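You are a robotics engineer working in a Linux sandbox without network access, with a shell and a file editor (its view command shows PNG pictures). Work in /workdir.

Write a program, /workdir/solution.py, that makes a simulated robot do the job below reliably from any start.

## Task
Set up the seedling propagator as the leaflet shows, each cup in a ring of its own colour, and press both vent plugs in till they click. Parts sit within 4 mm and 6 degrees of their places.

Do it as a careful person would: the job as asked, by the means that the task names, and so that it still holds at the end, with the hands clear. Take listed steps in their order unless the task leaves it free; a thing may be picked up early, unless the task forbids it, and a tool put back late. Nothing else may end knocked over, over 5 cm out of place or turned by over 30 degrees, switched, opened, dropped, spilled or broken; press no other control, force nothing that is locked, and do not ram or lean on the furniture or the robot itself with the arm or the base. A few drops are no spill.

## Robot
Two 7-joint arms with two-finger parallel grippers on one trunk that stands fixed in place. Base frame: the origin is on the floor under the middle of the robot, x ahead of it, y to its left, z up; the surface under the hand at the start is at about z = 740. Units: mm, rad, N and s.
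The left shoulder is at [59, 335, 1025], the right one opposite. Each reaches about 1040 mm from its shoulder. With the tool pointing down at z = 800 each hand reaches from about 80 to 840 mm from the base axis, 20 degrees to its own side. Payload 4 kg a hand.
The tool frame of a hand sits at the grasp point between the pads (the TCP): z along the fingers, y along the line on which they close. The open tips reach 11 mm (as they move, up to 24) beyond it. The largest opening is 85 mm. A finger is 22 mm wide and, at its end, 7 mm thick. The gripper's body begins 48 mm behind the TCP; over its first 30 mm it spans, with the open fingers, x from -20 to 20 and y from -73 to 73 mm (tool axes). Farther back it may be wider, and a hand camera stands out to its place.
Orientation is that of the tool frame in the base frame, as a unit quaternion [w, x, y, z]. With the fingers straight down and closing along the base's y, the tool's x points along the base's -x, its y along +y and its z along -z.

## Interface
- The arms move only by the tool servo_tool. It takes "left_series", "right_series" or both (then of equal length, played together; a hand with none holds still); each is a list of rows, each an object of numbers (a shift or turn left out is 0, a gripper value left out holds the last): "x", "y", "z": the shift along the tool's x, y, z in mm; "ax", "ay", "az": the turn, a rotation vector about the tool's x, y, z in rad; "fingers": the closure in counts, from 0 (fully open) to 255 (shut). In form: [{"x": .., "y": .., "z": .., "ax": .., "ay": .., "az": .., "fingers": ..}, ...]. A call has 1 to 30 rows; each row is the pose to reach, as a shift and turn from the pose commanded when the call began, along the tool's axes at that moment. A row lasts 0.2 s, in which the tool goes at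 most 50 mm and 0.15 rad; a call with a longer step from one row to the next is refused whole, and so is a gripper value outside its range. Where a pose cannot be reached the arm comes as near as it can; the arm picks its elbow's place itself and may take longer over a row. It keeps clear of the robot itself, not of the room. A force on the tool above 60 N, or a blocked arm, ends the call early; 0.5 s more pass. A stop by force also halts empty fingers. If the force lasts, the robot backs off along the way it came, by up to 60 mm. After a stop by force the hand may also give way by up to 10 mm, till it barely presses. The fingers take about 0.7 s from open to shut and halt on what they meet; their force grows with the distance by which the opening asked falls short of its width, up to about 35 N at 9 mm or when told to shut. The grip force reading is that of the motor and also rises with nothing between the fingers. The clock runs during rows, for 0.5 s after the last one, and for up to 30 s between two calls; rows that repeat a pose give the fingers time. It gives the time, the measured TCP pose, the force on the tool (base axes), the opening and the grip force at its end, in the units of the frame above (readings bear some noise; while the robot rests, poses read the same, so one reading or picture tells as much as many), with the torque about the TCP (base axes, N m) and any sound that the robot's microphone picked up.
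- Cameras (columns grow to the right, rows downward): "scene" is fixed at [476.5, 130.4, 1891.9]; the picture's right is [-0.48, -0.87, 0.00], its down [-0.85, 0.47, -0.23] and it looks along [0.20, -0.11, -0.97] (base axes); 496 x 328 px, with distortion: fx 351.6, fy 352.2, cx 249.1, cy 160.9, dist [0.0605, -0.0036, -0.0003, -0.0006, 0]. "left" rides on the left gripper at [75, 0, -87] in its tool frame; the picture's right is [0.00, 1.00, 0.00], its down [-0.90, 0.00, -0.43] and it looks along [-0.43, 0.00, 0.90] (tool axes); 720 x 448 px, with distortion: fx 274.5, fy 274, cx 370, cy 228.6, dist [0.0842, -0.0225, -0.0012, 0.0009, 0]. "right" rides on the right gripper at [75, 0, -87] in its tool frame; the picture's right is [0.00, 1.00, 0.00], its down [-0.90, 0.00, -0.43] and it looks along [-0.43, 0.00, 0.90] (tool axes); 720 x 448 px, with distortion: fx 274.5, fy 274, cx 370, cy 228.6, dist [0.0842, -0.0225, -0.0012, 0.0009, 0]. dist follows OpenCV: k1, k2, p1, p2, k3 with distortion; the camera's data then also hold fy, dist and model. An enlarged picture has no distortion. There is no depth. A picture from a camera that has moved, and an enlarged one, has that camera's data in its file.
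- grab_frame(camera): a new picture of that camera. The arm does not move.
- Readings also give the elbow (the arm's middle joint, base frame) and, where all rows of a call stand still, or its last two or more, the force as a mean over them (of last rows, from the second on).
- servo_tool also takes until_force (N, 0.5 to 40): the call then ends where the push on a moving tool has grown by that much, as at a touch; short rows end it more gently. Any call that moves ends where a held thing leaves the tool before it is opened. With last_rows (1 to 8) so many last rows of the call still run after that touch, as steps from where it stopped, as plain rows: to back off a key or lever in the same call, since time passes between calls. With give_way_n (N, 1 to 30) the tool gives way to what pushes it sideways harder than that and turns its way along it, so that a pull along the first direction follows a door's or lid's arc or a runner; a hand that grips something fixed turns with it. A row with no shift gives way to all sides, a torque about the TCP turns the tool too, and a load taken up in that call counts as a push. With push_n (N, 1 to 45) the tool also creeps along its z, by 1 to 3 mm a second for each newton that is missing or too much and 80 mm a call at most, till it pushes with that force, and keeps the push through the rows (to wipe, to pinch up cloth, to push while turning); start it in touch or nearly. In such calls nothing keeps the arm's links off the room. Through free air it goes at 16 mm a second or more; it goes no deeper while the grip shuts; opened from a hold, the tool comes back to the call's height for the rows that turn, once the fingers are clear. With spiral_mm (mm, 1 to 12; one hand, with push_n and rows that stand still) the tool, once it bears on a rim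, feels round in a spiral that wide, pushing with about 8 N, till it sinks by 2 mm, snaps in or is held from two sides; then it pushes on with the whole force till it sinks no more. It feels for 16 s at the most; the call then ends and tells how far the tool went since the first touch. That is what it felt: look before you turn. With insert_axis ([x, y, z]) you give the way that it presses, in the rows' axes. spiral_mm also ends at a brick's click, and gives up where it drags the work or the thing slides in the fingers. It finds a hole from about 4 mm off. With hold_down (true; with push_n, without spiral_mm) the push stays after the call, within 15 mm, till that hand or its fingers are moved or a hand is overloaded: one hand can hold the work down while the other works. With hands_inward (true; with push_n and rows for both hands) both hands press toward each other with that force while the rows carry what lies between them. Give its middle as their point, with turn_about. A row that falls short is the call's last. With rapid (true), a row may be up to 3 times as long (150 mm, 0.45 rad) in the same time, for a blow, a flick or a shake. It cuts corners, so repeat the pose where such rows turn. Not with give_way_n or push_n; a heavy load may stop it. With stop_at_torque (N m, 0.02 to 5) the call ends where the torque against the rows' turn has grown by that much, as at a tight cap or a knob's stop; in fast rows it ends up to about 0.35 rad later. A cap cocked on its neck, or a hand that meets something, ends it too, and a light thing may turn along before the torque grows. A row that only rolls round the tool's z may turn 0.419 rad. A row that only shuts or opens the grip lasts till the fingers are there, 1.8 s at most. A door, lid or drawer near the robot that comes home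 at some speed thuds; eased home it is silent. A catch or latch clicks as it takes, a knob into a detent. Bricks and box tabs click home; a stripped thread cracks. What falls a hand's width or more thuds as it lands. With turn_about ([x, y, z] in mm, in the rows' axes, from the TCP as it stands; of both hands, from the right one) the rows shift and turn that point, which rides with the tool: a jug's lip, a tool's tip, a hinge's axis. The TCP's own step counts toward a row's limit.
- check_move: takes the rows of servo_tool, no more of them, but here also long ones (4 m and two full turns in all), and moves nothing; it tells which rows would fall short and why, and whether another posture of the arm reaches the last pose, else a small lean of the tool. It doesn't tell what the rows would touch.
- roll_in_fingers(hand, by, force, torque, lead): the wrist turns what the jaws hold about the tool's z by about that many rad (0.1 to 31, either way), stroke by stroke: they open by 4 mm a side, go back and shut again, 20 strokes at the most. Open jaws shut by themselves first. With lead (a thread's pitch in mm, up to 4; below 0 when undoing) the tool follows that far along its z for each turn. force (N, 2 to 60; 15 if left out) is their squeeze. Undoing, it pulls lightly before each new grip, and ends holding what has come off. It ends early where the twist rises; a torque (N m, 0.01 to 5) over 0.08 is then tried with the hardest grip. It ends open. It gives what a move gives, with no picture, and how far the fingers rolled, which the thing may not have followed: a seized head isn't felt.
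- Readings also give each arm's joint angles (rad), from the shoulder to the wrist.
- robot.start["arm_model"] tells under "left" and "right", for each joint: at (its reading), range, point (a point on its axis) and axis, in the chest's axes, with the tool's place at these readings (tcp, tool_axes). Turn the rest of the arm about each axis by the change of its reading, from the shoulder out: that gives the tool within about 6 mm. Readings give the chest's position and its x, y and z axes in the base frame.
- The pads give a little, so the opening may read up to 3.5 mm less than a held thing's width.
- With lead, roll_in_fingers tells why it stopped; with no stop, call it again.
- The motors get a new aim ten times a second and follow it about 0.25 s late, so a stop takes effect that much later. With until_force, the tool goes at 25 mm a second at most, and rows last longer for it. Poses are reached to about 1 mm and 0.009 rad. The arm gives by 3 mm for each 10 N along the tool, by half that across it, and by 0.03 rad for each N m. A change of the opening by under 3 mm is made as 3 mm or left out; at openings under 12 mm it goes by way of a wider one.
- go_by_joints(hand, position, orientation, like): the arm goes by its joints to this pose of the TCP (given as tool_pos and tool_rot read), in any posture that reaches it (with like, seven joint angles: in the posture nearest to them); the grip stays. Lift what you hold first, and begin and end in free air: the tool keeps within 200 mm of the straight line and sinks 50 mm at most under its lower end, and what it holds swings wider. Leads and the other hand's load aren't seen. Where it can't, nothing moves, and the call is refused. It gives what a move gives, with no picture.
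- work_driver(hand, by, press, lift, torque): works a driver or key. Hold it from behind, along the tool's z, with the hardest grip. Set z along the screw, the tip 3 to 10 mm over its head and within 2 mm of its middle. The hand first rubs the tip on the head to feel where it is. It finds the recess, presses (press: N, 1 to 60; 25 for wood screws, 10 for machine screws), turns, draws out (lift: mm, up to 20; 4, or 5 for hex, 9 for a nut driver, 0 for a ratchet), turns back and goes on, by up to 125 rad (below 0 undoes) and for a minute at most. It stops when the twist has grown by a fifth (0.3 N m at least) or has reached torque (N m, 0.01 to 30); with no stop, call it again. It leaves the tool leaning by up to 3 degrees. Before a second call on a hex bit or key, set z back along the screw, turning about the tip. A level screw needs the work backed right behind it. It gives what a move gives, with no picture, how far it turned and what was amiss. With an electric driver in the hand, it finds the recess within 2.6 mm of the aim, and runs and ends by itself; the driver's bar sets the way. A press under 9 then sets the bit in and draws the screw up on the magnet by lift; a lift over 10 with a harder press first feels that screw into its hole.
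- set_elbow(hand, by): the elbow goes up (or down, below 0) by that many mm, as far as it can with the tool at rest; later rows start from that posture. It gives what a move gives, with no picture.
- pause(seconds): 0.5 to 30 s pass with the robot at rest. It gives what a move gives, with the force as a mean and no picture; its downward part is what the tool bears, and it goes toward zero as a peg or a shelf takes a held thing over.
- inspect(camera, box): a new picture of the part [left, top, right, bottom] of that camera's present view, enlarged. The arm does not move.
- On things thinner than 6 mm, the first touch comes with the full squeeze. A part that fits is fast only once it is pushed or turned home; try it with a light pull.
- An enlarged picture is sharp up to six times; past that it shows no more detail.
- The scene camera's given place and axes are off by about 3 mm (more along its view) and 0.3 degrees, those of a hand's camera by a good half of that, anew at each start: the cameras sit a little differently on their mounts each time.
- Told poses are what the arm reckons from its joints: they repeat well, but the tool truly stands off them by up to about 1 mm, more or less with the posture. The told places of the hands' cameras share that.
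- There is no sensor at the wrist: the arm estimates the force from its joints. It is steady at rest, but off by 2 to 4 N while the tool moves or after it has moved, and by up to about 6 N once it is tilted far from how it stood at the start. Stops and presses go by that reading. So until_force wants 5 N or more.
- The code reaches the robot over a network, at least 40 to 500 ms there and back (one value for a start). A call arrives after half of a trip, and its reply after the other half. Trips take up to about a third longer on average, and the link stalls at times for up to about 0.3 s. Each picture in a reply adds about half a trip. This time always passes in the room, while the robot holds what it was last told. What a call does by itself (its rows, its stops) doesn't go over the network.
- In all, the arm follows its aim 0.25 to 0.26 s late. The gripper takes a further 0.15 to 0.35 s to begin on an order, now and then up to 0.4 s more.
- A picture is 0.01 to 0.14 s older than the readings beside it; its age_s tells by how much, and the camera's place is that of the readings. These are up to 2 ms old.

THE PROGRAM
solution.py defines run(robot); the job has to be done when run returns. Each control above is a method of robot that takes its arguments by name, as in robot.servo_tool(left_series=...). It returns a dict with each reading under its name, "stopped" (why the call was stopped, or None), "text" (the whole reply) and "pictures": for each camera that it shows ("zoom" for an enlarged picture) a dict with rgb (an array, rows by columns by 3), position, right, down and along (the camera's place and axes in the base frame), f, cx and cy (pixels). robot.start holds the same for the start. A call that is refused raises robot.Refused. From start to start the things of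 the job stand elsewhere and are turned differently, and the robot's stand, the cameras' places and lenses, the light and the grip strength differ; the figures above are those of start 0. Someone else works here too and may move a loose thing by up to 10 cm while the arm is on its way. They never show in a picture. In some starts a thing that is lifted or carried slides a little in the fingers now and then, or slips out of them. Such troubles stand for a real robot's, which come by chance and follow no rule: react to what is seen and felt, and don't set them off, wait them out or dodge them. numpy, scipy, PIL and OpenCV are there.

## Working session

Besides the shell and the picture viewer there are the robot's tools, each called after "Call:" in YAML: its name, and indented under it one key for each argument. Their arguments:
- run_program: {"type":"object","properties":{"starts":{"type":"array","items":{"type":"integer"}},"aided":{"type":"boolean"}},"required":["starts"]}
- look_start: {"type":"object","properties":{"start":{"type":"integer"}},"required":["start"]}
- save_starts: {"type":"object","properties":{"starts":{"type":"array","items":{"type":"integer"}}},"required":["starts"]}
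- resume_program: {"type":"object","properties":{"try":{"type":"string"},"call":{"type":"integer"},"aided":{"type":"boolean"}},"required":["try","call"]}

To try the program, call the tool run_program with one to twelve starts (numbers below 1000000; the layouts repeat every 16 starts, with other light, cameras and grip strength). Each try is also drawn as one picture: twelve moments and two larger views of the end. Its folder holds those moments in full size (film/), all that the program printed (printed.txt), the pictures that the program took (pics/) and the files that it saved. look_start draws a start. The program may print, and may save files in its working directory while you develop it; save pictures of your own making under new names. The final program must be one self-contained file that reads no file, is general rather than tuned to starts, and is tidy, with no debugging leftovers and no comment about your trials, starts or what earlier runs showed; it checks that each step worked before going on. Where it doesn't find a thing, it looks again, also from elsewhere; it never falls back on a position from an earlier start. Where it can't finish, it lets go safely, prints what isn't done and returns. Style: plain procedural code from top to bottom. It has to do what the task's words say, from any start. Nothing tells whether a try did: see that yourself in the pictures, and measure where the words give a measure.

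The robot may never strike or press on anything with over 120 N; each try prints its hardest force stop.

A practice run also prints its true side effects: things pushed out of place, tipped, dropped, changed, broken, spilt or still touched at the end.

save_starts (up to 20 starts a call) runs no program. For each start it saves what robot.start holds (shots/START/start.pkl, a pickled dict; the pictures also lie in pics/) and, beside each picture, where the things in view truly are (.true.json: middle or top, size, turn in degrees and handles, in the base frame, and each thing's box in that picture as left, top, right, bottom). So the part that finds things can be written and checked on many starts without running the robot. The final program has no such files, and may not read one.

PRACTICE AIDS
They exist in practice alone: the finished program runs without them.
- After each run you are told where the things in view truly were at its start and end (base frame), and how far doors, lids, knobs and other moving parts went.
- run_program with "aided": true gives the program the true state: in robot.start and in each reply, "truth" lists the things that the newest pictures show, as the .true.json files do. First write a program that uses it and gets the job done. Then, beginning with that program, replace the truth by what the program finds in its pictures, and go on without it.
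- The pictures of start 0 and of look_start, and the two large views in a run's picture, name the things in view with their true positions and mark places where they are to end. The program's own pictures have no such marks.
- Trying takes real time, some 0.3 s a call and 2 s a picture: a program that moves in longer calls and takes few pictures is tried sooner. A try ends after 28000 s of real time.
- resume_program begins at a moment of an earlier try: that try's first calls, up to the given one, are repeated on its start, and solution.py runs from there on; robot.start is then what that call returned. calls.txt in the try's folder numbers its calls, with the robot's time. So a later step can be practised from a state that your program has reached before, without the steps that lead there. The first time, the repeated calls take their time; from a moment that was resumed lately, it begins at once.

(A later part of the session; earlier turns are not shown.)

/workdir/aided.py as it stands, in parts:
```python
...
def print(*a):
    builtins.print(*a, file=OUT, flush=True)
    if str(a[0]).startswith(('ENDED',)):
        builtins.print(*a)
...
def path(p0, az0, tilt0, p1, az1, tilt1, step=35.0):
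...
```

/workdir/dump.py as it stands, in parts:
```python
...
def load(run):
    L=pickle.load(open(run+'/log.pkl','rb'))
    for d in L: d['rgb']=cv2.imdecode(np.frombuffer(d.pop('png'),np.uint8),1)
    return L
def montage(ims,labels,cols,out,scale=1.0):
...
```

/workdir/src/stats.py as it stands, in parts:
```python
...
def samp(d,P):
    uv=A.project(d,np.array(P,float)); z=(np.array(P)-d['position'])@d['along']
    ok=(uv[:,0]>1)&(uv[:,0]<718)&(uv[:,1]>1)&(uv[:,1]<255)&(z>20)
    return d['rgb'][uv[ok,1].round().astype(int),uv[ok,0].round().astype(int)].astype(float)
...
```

View /workdir/pics/m1.png

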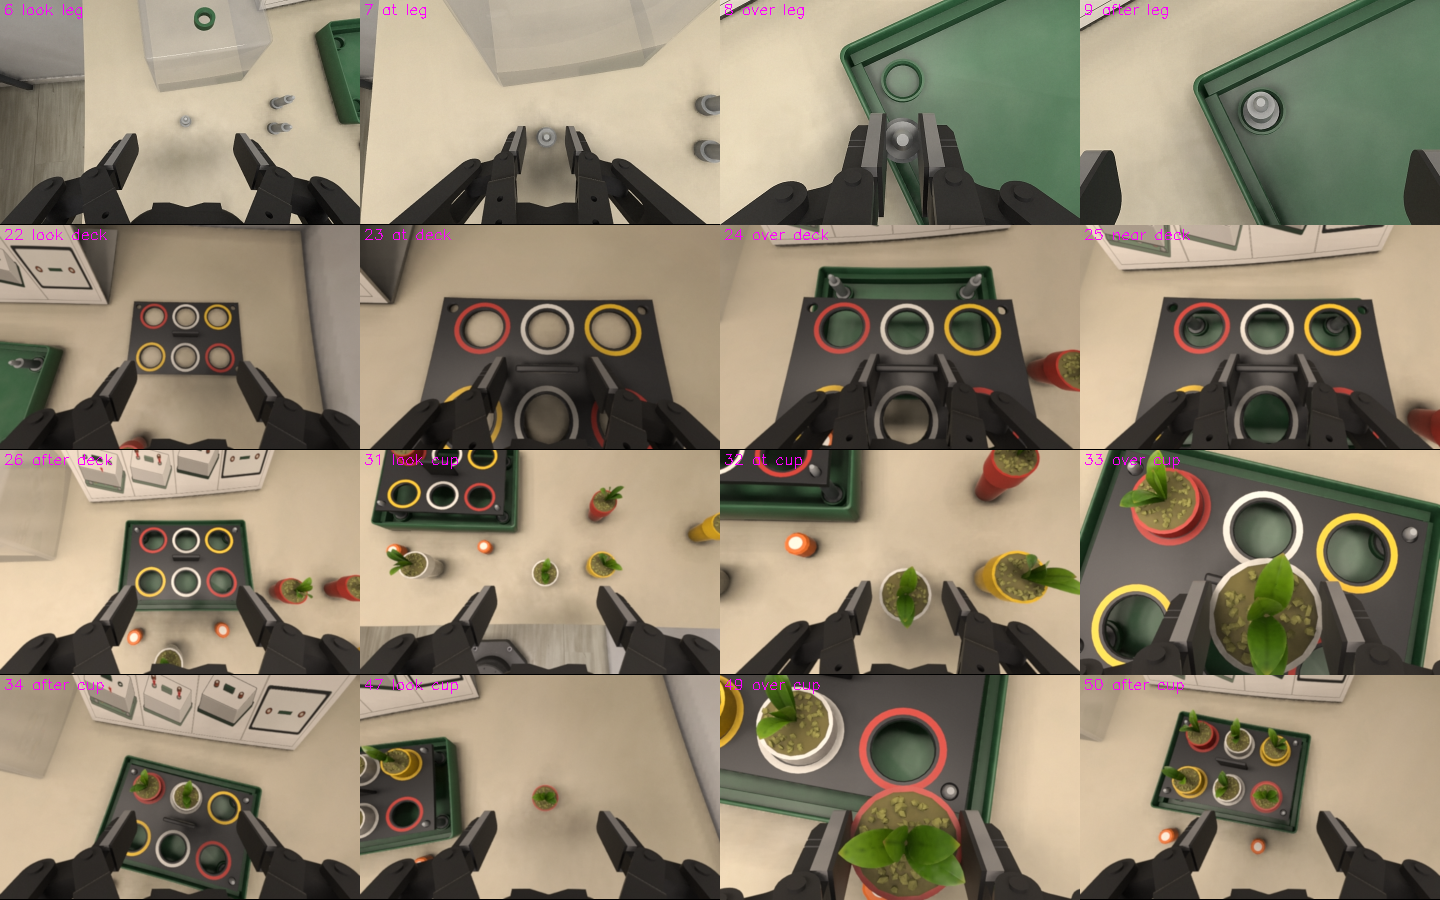

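View /workdir/pics/m0.png

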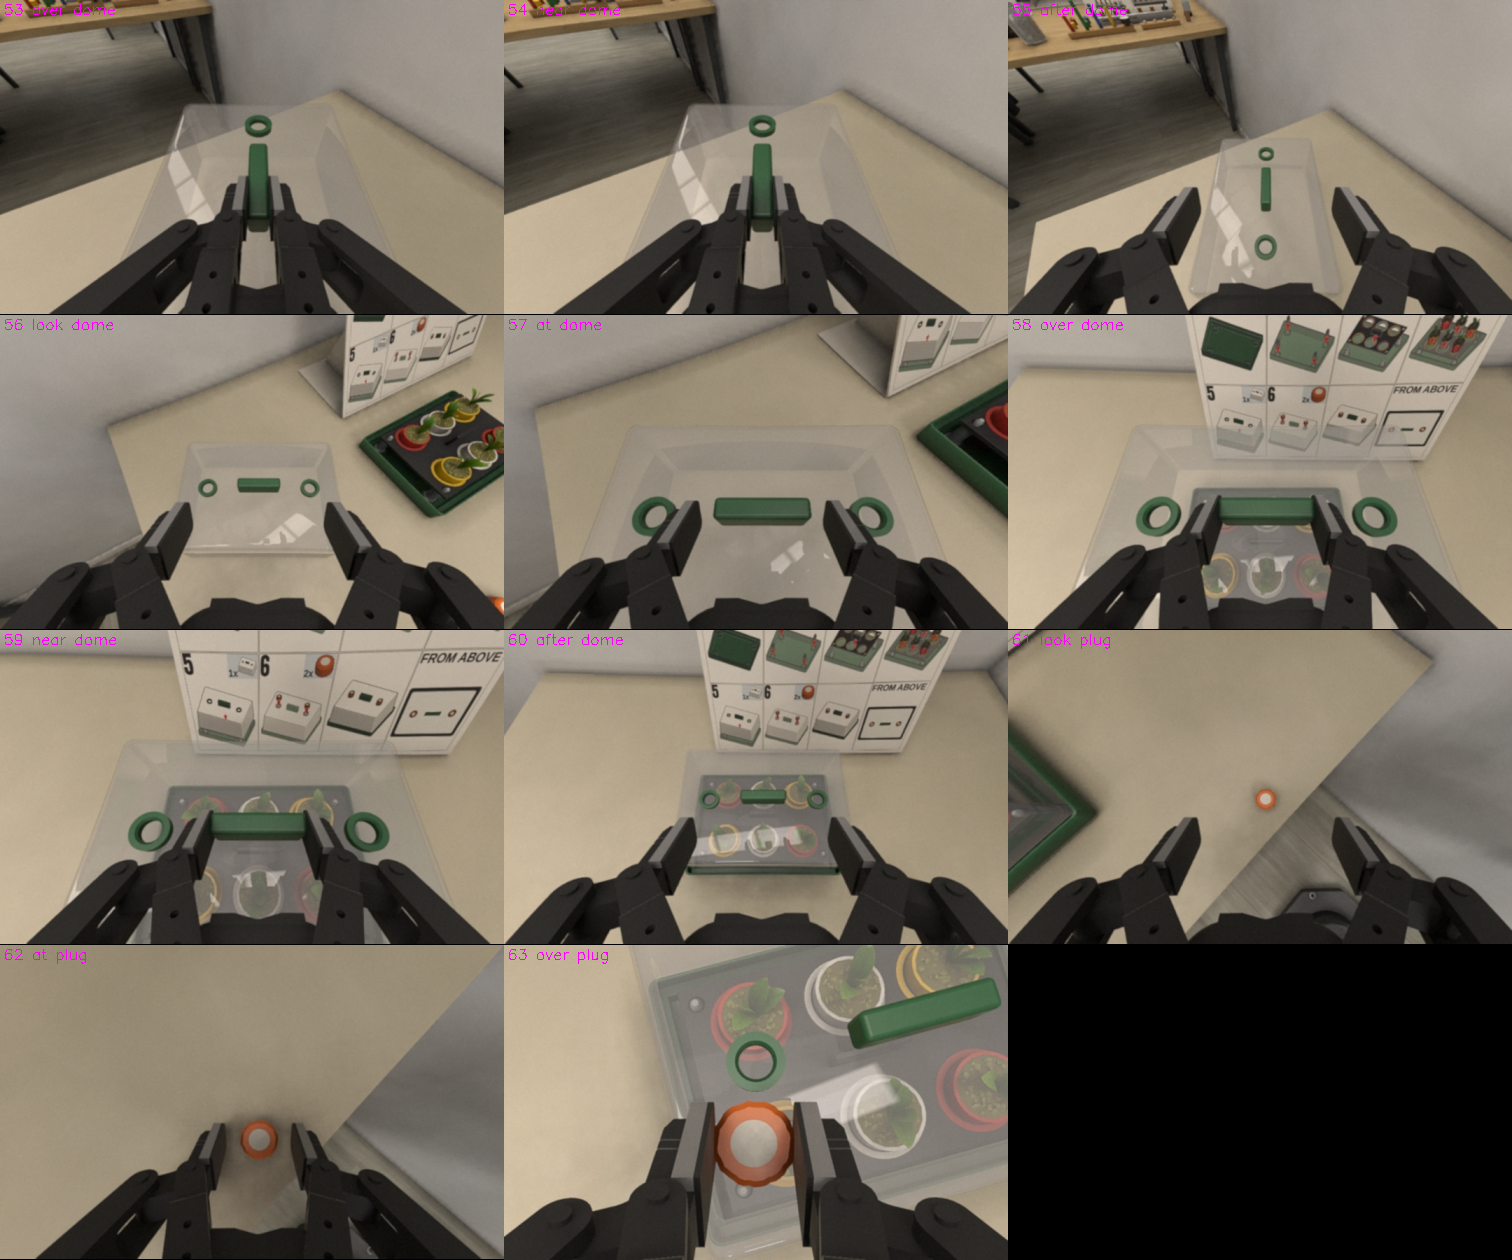

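```bash
cd /workdir; cat > src/a_head.py <<'E'
"""Sets up the seedling propagator: legs, deck, cups, dome and vent plugs, in the leaflet's order.

A pose of a thing is [x, y, yaw in degrees, height of its underside above the table].
A tool's orientation is (az, tilt): the heading of its camera side and its lean from the vertical.
"""
import cv2
import numpy as np
from scipy.spatial.transform import Rotation

TABLE = 740.0
SIDE = {'left': 1, 'right': -1}
WRIST = 309.5
REACH = 718.0

SOCKETS = [(-99, 62.5), (99, 62.5), (-99, -62.5), (99, -62.5)]
RINGS = [(-66, 42), (0, 42), (66, 42), (-66, -42), (0, -42), (66, -42)]
VENTS = [(-75, 0), (75, 0)]

S = {}


# ---------------------------------------------------------------- geometry

def unit(az):
    return np.array([np.cos(np.radians(az)), np.sin(np.radians(az)), 0.0])


def up(h):
    return np.array([0.0, 0.0, h])


def wrap(angle, period=360.0):
    return (angle + period / 2) % period - period / 2


def axes(az, tilt):
    return Rotation.from_euler('ZY', [az, -tilt], degrees=True).as_matrix() @ np.diag([1.0, -1.0, -1.0])


def place(pose, uv=(0, 0), h=0.0):
    """The point at uv in a thing's own axes, h above its underside."""
    return np.r_[pose[:2], TABLE + pose[3] + h] + uv[0] * unit(pose[2]) + uv[1] * unit(pose[2] + 90)


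def seat(pose, uv, h):
    """The pose of a thing that stands at uv on another, h above that one's underside."""
    return np.r_[place(pose, uv)[:2], pose[2], pose[3] + h]


def apart(a, b):
    return float(np.hypot(a[0] - b[0], a[1] - b[1]))


def circle(radius, n, centre=(0, 0)):
    a = np.linspace(0, 2 * np.pi, n, endpoint=False)
    return np.c_[np.cos(a), np.sin(a)] * radius + centre


def patch(us, vs):
    return np.array([(u, v) for u in us for v in vs], float)


def frame(half_u, half_v, gap=8.0, corner=0.0):
    """Points along a rectangle's sides."""
    us = np.linspace(corner - half_u, half_u - corner, int(2 * half_u / gap) + 1)
    vs = np.linspace(corner - half_v, half_v - corner, int(2 * half_v / gap) + 1)
    return np.vstack([patch(us, (-half_v, half_v)), patch((-half_u, half_u), vs)])


def tip(width):
    """How far the fingertips reach beyond the TCP at an opening."""
    return np.sqrt(57.5 ** 2 - (width / 2 - 5.7) ** 2) - 33.0


def finger_points(width):
    """The outline of the finger on the tool's +y side."""
    sections = ((0, 11, 7), (9, 11, 9), (18, 11, 13), (28, 13, 18), (38, 14, 24), (50, 19, 32), (62, 20, 32))
    return np.array([(x, width / 2 + y, tip(width) - back) for back, half, thick in sections
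                     for x in (-half, 0, half) for y in np.linspace(0, thick, 2 if thick < 15 else 3)])


def tool_points(width):
    """The outline of fingers, gripper body, wrist and camera in the tool frame."""
    finger = finger_points(width)
    body = [(x, y, z) for z in (-55, -68) for x in (-20, 20) for y in np.linspace(-1, 1, 11) * max(width / 2 + 31, 58)]
    wrist = [(x * (40 if z > -130 else 48), y * (64 if z > -90 else 48), z)
             for z in range(-78, -311, -16) for x, y in circle(1, 20)]
    camera = [(x, y, z) for x in (55, 75, 100) for y in (-22, 0, 22) for z in (-80, -125)]
    return np.vstack([finger, finger * [1, -1, 1], body, wrist, camera])

E
cat > src/b_vision.py <<'E'

# ---------------------------------------------------------------- seeing

RED, BLUE, ANY = np.array([1.0, 0, 0]), np.array([0, 0, 1.0]), np.zeros(3)


def round_edge(radius, top, low, rises, centre=(0, 0)):
    """A circular edge; a radius below 0 is a hole. The colour `rises` grows on leaving the material."""
    out = circle(1, int(np.clip(3 * abs(radius), 12, 48)))
    return [(*(centre + abs(radius) * n), *(np.sign(radius) * n), top, low, *rises) for n in out]


def straight_edges(half_u, half_v, top, low, rises, gap, corner):
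    return [(u, v, np.trunc(u / half_u), np.trunc(v / half_v), top, low, *rises)
            for u, v in frame(half_u, half_v, gap, corner)]


def vent_edges(centre):
    return round_edge(13.5, 110.5, 105, RED, centre) + round_edge(-8.2, 109.5, 105, RED, centre)


# Edges for exact fits: place, outward normal, height of the wall's top and foot, colour step.
EDGES = {kind: np.array(rows, float) for kind, rows in {
    'base': straight_edges(130, 95, 29.5, 0.5, RED, 4, 10),
    'deck': [row for uv in RINGS for row in round_edge(27.7, 5, 4.5, -RED, uv) + round_edge(-23, 5, 4.5, -RED, uv)],
    'dome': vent_edges(VENTS[0]) + vent_edges(VENTS[1]) + straight_edges(30, 6, 130, 105, RED, 2, 3),
    'vent': vent_edges((0, 0)),
    'plug': round_edge(7, 19, 19, -BLUE) + round_edge(13, 16.5, 5, BLUE),
    'cup': round_edge(-20.3, 47.5, 44, -RED) + round_edge(22.5, 47.5, 33, ANY),
    'leg': 2 * round_edge(11, 5.5, 0.5, ANY) + round_edge(7.4, 33, 6, ANY) + round_edge(2.4, 45, 45, ANY),
}.items()}

# Patterns for searching: colour class, whether it is wanted there, height, places.
PATTERNS = {
    'base': [('green', True, 27, frame(127, 92)), ('green', False, 15, frame(146, 111))],
    'deck': [('dark', True, 4, np.vstack([frame(105, 72.5, 8, 20), patch((-95, -80, -65, -50, 50, 65, 80, 95), (-8, 8))])),
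             ('dark', False, 5, np.vstack([circle(25.3, 16, uv) for uv in RINGS]))],
    'dome': [('green', True, 109, np.vstack([circle(11, 12, uv) for uv in VENTS])),
             ('green', True, 126, patch(range(-25, 26, 5), (-2.5, 0, 2.5))),
             ('green', False, 108, np.vstack([circle(r, 12, uv) for uv in VENTS for r in (3, 21)]))],
    'leaflet': [('grey', True, 8, patch(range(-205, 206, 10), (5,))), ('grey', True, 70, patch(range(-205, 206, 10), (41,))),
                ('table', True, 0, patch(range(-205, 206, 10), (-10,))), ('table', True, 0, patch((-228, -220, 220, 228), (0, 5)))],
    'cup': [('plant', True, 45, np.vstack([circle(r, 16) for r in (6, 12, 17)])), ('plant', False, 46, circle(25, 32))],
    'plug': [('orange', True, 18, circle(10.3, 16)), ('orange', False, 19, circle(2.5, 4)), ('orange', False, 12, circle(21, 16))],
    'leg': [('metal', True, 4, circle(7, 12)), ('metal', True, 25, circle(3.5, 6)), ('ground', True, 2, circle(19, 24))],
}
CELL = 2.5
GRID_X, GRID_Y = np.arange(400, 1300, CELL), np.arange(-850, 850, CELL)


def ramp(value, zero, one):
    return np.clip((value - zero) / (one - zero), 0, 1)


def pixels(pic, points):
    """Where points of the base frame fall in a picture; those out of its view fall far outside."""
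    ray = (points - pic['position']) @ np.c_[pic['right'], pic['down'], pic['along']]
    depth = np.maximum(ray[..., 2], 1.0)
    x, y = ray[..., 0] / depth, ray[..., 1] / depth
    k1, k2, p1, p2, k3 = pic.get('dist', np.zeros(5))
    r2 = np.minimum(x * x + y * y, 2.5)
    gain = 1 + r2 * (k1 + r2 * (k2 + r2 * k3))
    x, y = x * gain + 2 * p1 * x * y + p2 * (r2 + 2 * x * x), y * gain + p1 * (r2 + 2 * y * y) + 2 * p2 * x * y
    uv = np.stack([pic['cx'] + pic['f'] * x, pic['cy'] + pic.get('fy', pic['f']) * y], -1)
    return np.clip(uv, -2000, 3000).astype(np.float32)


def sample(image, uv):
    return cv2.remap(image, uv, None, cv2.INTER_LINEAR)


def log_colours(pic):
    """Red and blue against green, and brightness, as logarithms."""
    r, g, b = np.log(cv2.GaussianBlur(pic['rgb'].astype(np.float32), (0, 0), 0.8) + 6).transpose(2, 0, 1)
    return np.dstack([r - g, b - g, g])


def table_tint(pics):
    """The commonest colour in front of the robot is the table's; it serves as each camera's white balance."""
    points = np.stack(np.meshgrid(np.arange(560, 1000, 4), np.arange(-500, 500, 4), [TABLE]), -1)[:, :, 0]
    seen = np.vstack([sample(log_colours(pic), pixels(pic, points)).reshape(-1, 3) for pic in pics])
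    seen = seen[seen[:, 2] > 0]
    seen = seen[seen[:, 2] > np.percentile(seen[:, 2], 35), :2]
    tint = np.median(seen, 0)
    for radius in (0.1, 0.06, 0.04, 0.03, 0.03):
        tint = np.median(seen[np.linalg.norm(seen - tint, axis=1) < radius], 0)
    return tint


def develop(pic, tint, p, R, width):
    """Adds to a hand camera's picture what the fingers leave free, its levelled colours and its colour classes."""
    free = np.ones(pic['rgb'].shape[:2], np.float32)
    finger = finger_points(width)
    knuckle = np.vstack([finger[finger[:, 2] < tip(width) - 30], [(x, y, -58) for x in (-20, 20) for y in (8, 73)]])
    body = np.array([(x, y, z) for x in (-20, 20) for y in (-60, 60) for z in (-48, -60)])
    for part in (finger[finger[:, 2] > tip(width) - 40], knuckle, body):
        for mirror in ([1, 1, 1], [1, -1, 1]):
            cv2.fillConvexPoly(free, cv2.convexHull(pixels(pic, p + part * mirror @ R.T).round().astype(np.int32)), 0)
    free[[0, -1]] = free[:, [0, -1]] = 0
    a, b, light = (log_colours(pic) - np.r_[tint, 0].astype(np.float32)).transpose(2, 0, 1)
    plain = ramp(np.hypot(a, b), 0.07, 0.03)
    level = np.percentile(light[(plain > 0.5) | (light > np.percentile(light, 99))], 65)
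    light = light - level
    green = ramp(a, -0.08, -0.25) * ramp(b - 0.6 * a, -0.3, -0.1)
    table = plain * ramp(light, -1.0, -0.7)
    grey = ramp(b, 0.015, 0.06) * ramp(abs(a + 0.04), 0.14, 0.08) * ramp(light, -1.1, -0.8)
    pic.update(
        free=cv2.erode(free, np.ones((5, 5))), green=green, table=table, grey=grey, ground=np.maximum(table, green),
        levelled=cv2.GaussianBlur(pic['rgb'].astype(np.float32), (0, 0), 0.7) / np.exp(level + np.r_[tint[0], 0, tint[1]]).astype(np.float32),
        metal=grey * ramp(light, 0.2, 0.08),
        dark=ramp(light, -0.45, -0.8) * ramp(np.hypot(a, b - 0.05), 0.35, 0.2),
        plant=ramp(0.6 * np.minimum(a, 0) - b, 0.1, 0.26) * ramp(a, 0.11, 0.05),
        orange=ramp(a, 0.12, 0.3) * ramp(-b - 0.25 * a, 0.0, 0.06),
        red=ramp(a, 0.15, 0.4) * ramp(-b - 0.5 * a, 0.1, -0.05),
        yellow=ramp(a, 0.03, 0.08) * ramp(-b - 1.5 * a, 0.1, 0.3))
    return pic


def plan_view(pics, colour, height, xs, ys):
    """A colour class as seen from above on the level at a height: its weighted sum over the pictures, and the weight."""
    points = np.stack(np.meshgrid(xs, ys, [TABLE + height], indexing='ij'), -1)[:, :, 0]
    total, weight = np.zeros((2, len(xs), len(ys)), np.float32)
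    for pic in pics:
        uv, ray = pixels(pic, points), points - pic['position']
        steep = ray[..., 2] ** 2 / (ray ** 2).sum(-1)
        w = sample(pic['free'], uv) * steep * (steep > 0.2)
        total += w * sample(pic[colour], uv)
        weight += w
    return total / np.maximum(weight, 1e-3) * (weight > 0), (weight > 0).astype(np.float32)


def find(pics, kind, height=0.0, near=None, span=30.0, yaws=(0,), most=1):
    """The best matches of a thing's pattern as (score, pose), anywhere or within a span of a place."""
    size = max(np.linalg.norm(layer[3], axis=1).max() for layer in PATTERNS[kind])
    xs, ys = GRID_X, GRID_Y
    if near is not None:
        xs, ys = (c + CELL * np.arange(-int((span + size) / CELL) - 2, int((span + size) / CELL) + 3) for c in near[:2])
    views = [plan_view(pics, colour, height + h, xs, ys) for colour, _, h, _ in PATTERNS[kind]]
    best, best_yaw = np.zeros((2, len(xs), len(ys)), np.float32)
    for yaw in yaws:
        score = np.ones_like(best)
        for (_, wanted, _, places), (share, seen) in zip(PATTERNS[kind], views):
            cells = np.round(places @ np.array([unit(yaw)[:2], unit(yaw + 90)[:2]]) / CELL).astype(int)
            half = np.abs(cells).max()
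            kernel = np.zeros((2 * half + 1,) * 2, np.float32)
            np.add.at(kernel, tuple((cells + half).T), 1 / len(cells))
            hits, visible = (cv2.filter2D(m, -1, kernel, borderType=cv2.BORDER_CONSTANT) for m in (share, seen))
            score *= np.clip((hits if wanted else visible - hits) / np.maximum(visible, 0.6), 0, 1)
        best_yaw[score > best] = yaw
        best = np.maximum(best, score)
    if near is not None:
        best *= np.hypot(xs[:, None] - near[0], ys - near[1]) <= span
    matches = []
    for _ in range(most):
        i, j = np.unravel_index(best.argmax(), best.shape)
        matches.append((float(best[i, j]), np.array([xs[i], ys[j], best_yaw[i, j], height])))
        best *= np.hypot(xs[:, None] - xs[i], ys - ys[j]) > 1.3 * size
    return matches


def edge_match(pic, kind, poses):
    """For each pose, how clearly the picture shows the thing's edges there (0 to 1)."""
    edges = EDGES[kind]
    turn = np.exp(1j * np.radians(poses[:, 2:3]))
    at = poses[:, :1] + 1j * poses[:, 1:2] + turn * (edges[:, 0] + 1j * edges[:, 1])
    out = turn * (edges[:, 2] + 1j * edges[:, 3])
    eye = pic['position']
    wall_seen = ((eye[0] + 1j * eye[1] - at) * out.conj()).real > 0
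    z = TABLE + poses[:, 3:] + np.where(wall_seen, edges[:, 5], edges[:, 4])
    gap = 1.3 * (eye[2] - z.mean()) / pic['f']
    inner, outer = (pixels(pic, np.dstack([q.real, q.imag, z])) for q in (at - gap * out, at + gap * out))
    step = sample(pic['levelled'], outer) - sample(pic['levelled'], inner)
    step = np.where(edges[:, 6:].any(1), np.maximum((step * edges[:, 6:]).sum(-1), 0), np.abs(step).mean(-1))
    visible = (sample(pic['free'], inner) * sample(pic['free'], outer)).min(0) > 0.5
    return (step / (step + 0.15) * visible).sum(1) / max(visible.sum(), 0.25 * len(edges))


def fit(pic, kind, pose, span=4.0, levels=False):
    """Refines a pose by the thing's edges, its height too if asked; gives the match and the pose."""
    size = np.abs(EDGES[kind][:, :2]).max()
    turns = np.degrees(1 / size) if size > 50 else 0.0
    for step, n in ((span / 6, 6), (0.6, 2), (0.4, 1), (0.4, 1), (0.2, 1), (0.2, 1), (0.1, 1), (0.1, 1)):
        k = np.arange(-n, n + 1) * step
        tries = pose + np.stack(np.meshgrid(k, k, k[::1 + (n > 2)] * turns if turns else [0.0],
                                            k * 2 if levels and n < 6 else [0.0]), -1).reshape(-1, 4)
        match = edge_match(pic, kind, tries)
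        pose = tries[match.argmax()]
    return float(match.max()), pose


def colour_at(pics, points):
    """The colour of a cup or ring, from points on it."""
    share = {c: np.mean([sample(pic[c], pixels(pic, points[None])).mean() for pic in pics]) for c in ('red', 'yellow')}
    colour = max(share, key=share.get)
    return colour if share[colour] > 0.2 else 'white'

E
cat > src/vt.py <<'E'
import sys; sys.path.insert(0,'/workdir')
import numpy as np, cv2, time
from dump import load, montage
np.set_printoptions(precision=1,suppress=True,linewidth=220)
exec(open('/workdir/src/a_head.py').read()+open('/workdir/src/b_vision.py').read())
RUNS=['008_start0','010_start2','010_start3','010_start6','010_start13']
def prep(run):
    L=load('/workdir/runs/'+run)
    tint={h:table_tint([d for d in L if d['hand']==h and d['tag']=='survey'][:3]) for h in SIDE}
    for d in L: d['tint']=tint[d['hand']]
    return L
def dev(d):
    return develop(dict(d),d['tint'],d['p'],d['R'],d['width'])
def tp(t): return np.array([t['centre'][0],t['centre'][1],t['yaw'],t['foot_top_z'][0]-TABLE])
def truths(ds,kind):
    out={}
    for d in ds:
        for t in d['truth']:
            if t['name'].endswith(kind): out[tuple(t['centre'])]=t
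    return list(out.values())
E
cat > src/t1.py <<'E'
exec(open('/workdir/src/vt.py').read())
L=prep('010_start6'); ims=[]
for i in (2,7,8,24,33,58,53,62,63):
    d=dev(L[i]); im=d['rgb'].copy()
    c,_=cv2.findContours((d['free']<0.5).astype(np.uint8),cv2.RETR_LIST,1); cv2.drawContours(im,c,-1,(0,255,255),1); ims.append(im)
montage(ims,['']*9,3,'pics/m0.png',0.7)
d=dev(L[5]); ks=['table','grey','metal','green','dark','plant','orange','red','yellow']
montage([np.dstack([(d[k]*255).astype(np.uint8)]*3) for k in ks],ks,3,'pics/m1.png',0.7)
E
python3 src/t1.py
```

```text
(no output)
```

View /workdir/pics/m0.png

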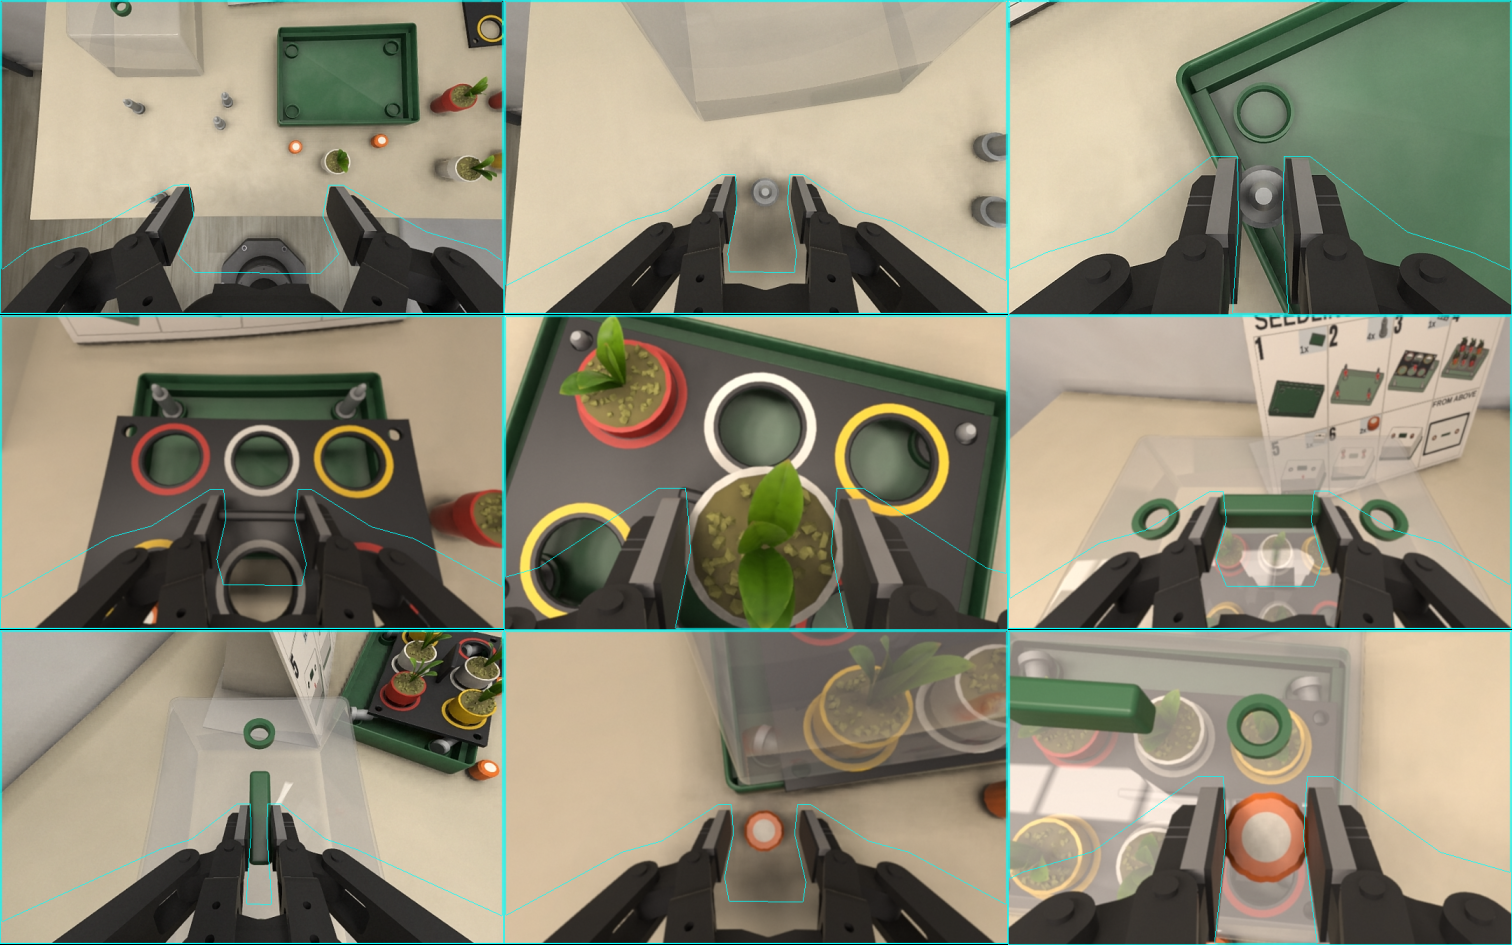

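View /workdir/pics/m1.png

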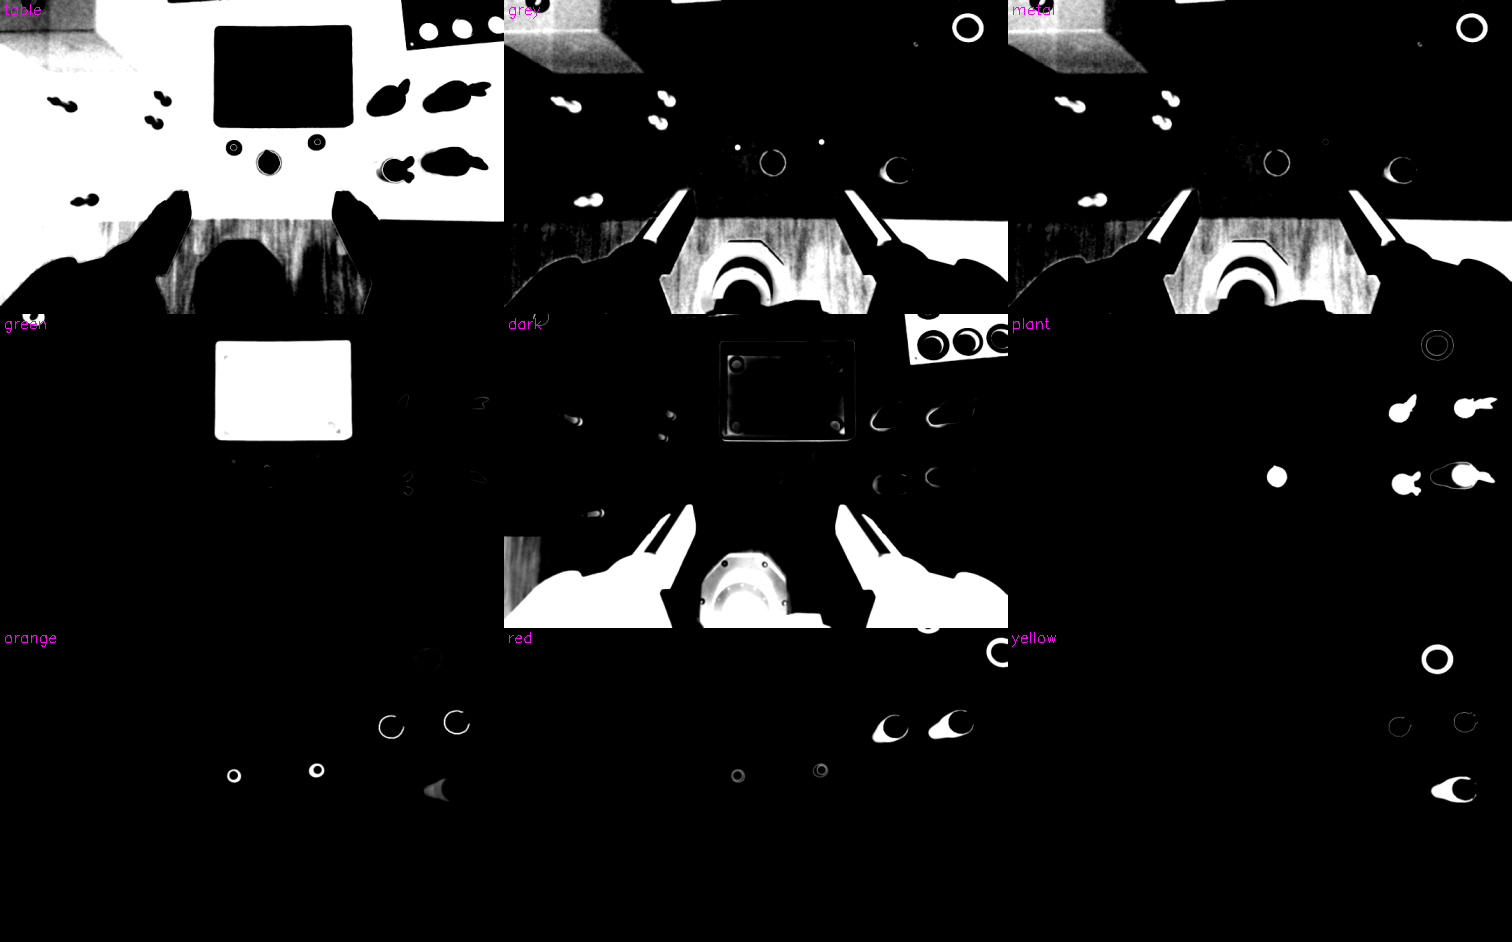

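```bash
cd /workdir; cat > src/t2.py <<'E'
exec(open('/workdir/src/vt.py').read())
for run in RUNS:
    L=prep(run); ds=[d for d in L if d['tag']=='survey']; pics=[dev(d) for d in ds]; print(run,len(pics))
    for kind,n,yaws in (('base',1,range(0,180,3)),('deck',1,range(0,180,3)),('dome',1,range(0,180,2)),('leaflet',1,range(-130,-49,2)),('cup',6,(0,)),('plug',2,(0,)),('leg',4,(0,))):
        t0=time.time(); m=find(pics,kind,yaws=yaws,most=n+2); T=truths(ds if kind!='leaflet' else L[:12],kind); out=[]
        for s,p in m:
            q=p.copy()
            if kind=='leaflet': q[:2]=place(p,(0,96))[:2]
            t=min(T,key=lambda t:apart(tp(t),q)); e=apart(tp(t),q)
            txt='%.2f/%.0f'%(s,e)
            if n==1 and e<30: txt+='/%.0fdeg'%wrap(p[2]-t['yaw'],180)
            if kind=='cup' and e<10: txt+=':'+('ok' if colour_at(pics,np.array([place(p,uv,46) for uv in circle(22,24)]))==t['name'].split()[0] else 'BAD')
            out.append(txt)
        print('  ',kind,' '.join(out),'%.1fs'%(time.time()-t0))
E
python3 src/t2.py
```

```text
008_start0 6
   base 0.95/3/0deg 0.23/506 0.22/240 2.3s
   deck 0.79/2/0deg 0.34/1039 0.33/1152 1.8s
   dome 0.91/1/0deg 0.32/279 0.26/391 4.7s
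   leaflet 0.89/8/0deg 0.64/491 0.44/571 2.5s
   cup 0.88/2:ok 0.85/2:ok 0.85/2:ok 0.84/3:BAD 0.80/4:ok 0.77/1:ok 0.18/36 0.17/33 0.2s
   plug 0.94/1 0.94/2 0.24/548 0.17/218 0.3s
   leg 0.95/2 0.95/4 0.89/2 0.88/4 0.62/602 0.59/364 0.3s
010_start2 6
   base 0.95/2/0deg 0.37/500 0.23/238 2.3s
   deck 0.87/2/-1deg 0.34/1056 0.33/990 1.8s
   dome 0.87/3/-1deg 0.32/379 0.30/275 4.7s
   leaflet 0.70/4/0deg 0.64/555 0.37/573 2.5s
   cup 0.90/3:ok 0.89/3:ok 0.85/3:ok 0.81/3:ok 0.79/5:ok 0.77/3:ok 0.17/220 0.16/39 0.2s
   plug 0.86/2 0.80/1 0.36/506 0.16/265 0.2s
   leg 0.93/9 0.88/4 0.88/6 0.87/3 0.59/353 0.51/522 0.2s
010_start3 6
   base 0.95/4/0deg 0.29/489 0.23/240 2.2s
   deck 0.83/5/-1deg 0.34/1088 0.33/1138 1.8s
   dome 0.87/3/1deg 0.34/247 0.33/382 4.8s
   leaflet 0.90/8/-2deg 0.60/483 0.39/431 2.6s
   cup 0.92/5:ok 0.87/4:ok 0.86/3:ok 0.82/7:BAD 0.77/7:ok 0.76/8:ok 0.19/41 0.18/36 0.2s
   plug 0.92/4 0.88/3 0.30/502 0.16/111 0.2s
   leg 0.94/4 0.94/4 0.87/4 0.85/3 0.61/381 0.58/312 0.2s
010_start6 6
   base 0.94/0/0deg 0.23/240 0.21/506 2.4s
   deck 0.87/0/1deg 0.39/1183 0.35/1131 1.9s
   dome 0.97/2/0deg 0.33/449 0.29/414 4.9s
   leaflet 0.81/6/1deg 0.64/570 0.49/415 2.7s
   cup 0.86/2:ok 0.84/1:ok 0.81/5:BAD 0.78/3:ok 0.78/4:ok 0.73/6:BAD 0.28/39 0.21/32 0.2s
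   plug 0.97/1 0.85/2 0.24/466 0.18/464 0.2s
   leg 0.89/2 0.88/2 0.86/1 0.82/1 0.61/478 0.60/732 0.2s
010_start13 6
   base 0.94/0/0deg 0.23/492 0.22/362 2.4s
   deck 0.83/1/1deg 0.32/988 0.32/932 1.9s
   dome 0.94/2/0deg 0.33/303 0.31/481 4.9s
   leaflet 0.90/9/-1deg 0.34/567 0.32/827 2.7s
   cup 0.88/4:ok 0.87/2:ok 0.83/3:BAD 0.79/2:ok 0.78/1:ok 0.77/2:ok 0.15/34 0.13/34 0.2s
   plug 0.94/1 0.90/1 0.22/569 0.21/574 0.2s
   leg 0.96/3 0.90/1 0.90/0 0.87/2 0.60/333 0.53/479 0.2s
```

```bash
cd /workdir; cat > src/t3.py <<'E'
exec(open('/workdir/src/vt.py').read())
ims=[]
for run in RUNS:
    L=prep(run); ds=[d for d in L if d['tag']=='survey']; pics=[dev(d) for d in ds]
    for p in pics: p['lit']=np.clip(p['levelled'][...,1],0,1.2)/1.2; p['top']=p['table']*ramp(p['levelled'][...,1],0.62,0.75)
    row=[plan_view(pics,k,0,GRID_X,GRID_Y)[0][::-1,::-1] for k in ('lit','top')]
    ims+= [np.dstack([(r*255).astype(np.uint8)]*3) for r in row]
    out=[]
    for s,p in find(pics,'cup',most=6):
        t=min(truths(ds,'cup'),key=lambda t:apart(tp(t),p))
        pts=np.array([place(p,uv,h) for h,r in ((46,22),(38,22),(25,15)) for uv in circle(r,16)])
        sh=[np.mean([plan for plan in [sample(pic[c],pixels(pic,pts[None])).sum() for pic in pics]])*len(pics)/sum(sample(pic['free'],pixels(pic,pts[None])).sum() for pic in pics) for c in('red','yellow')]
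        out.append('%s %.2f %.2f'%(t['name'][:3],*sh))
    print(run,out)
montage(ims,['']*10,2,'pics/m0.png',0.8)
E
python3 src/t3.py
```

```text
008_start0 ['whi 0.00 0.00', 'whi 0.00 0.00', 'red 0.55 0.02', 'yel 0.00 0.48', 'red 0.53 0.02', 'yel 0.00 0.51']
010_start2 ['whi 0.00 0.00', 'whi 0.00 0.00', 'red 0.52 0.01', 'yel 0.00 0.52', 'red 0.49 0.02', 'yel 0.00 0.61']
010_start3 ['whi 0.00 0.00', 'whi 0.00 0.00', 'red 0.45 0.01', 'red 0.39 0.02', 'yel 0.00 0.65', 'yel 0.00 0.57']
010_start6 ['whi 0.00 0.00', 'whi 0.00 0.00', 'red 0.30 0.03', 'red 0.42 0.02', 'yel 0.00 0.60', 'yel 0.00 0.58']
010_start13 ['whi 0.00 0.00', 'whi 0.00 0.00', 'red 0.51 0.03', 'red 0.39 0.02', 'yel 0.00 0.52', 'yel 0.00 0.54']
```

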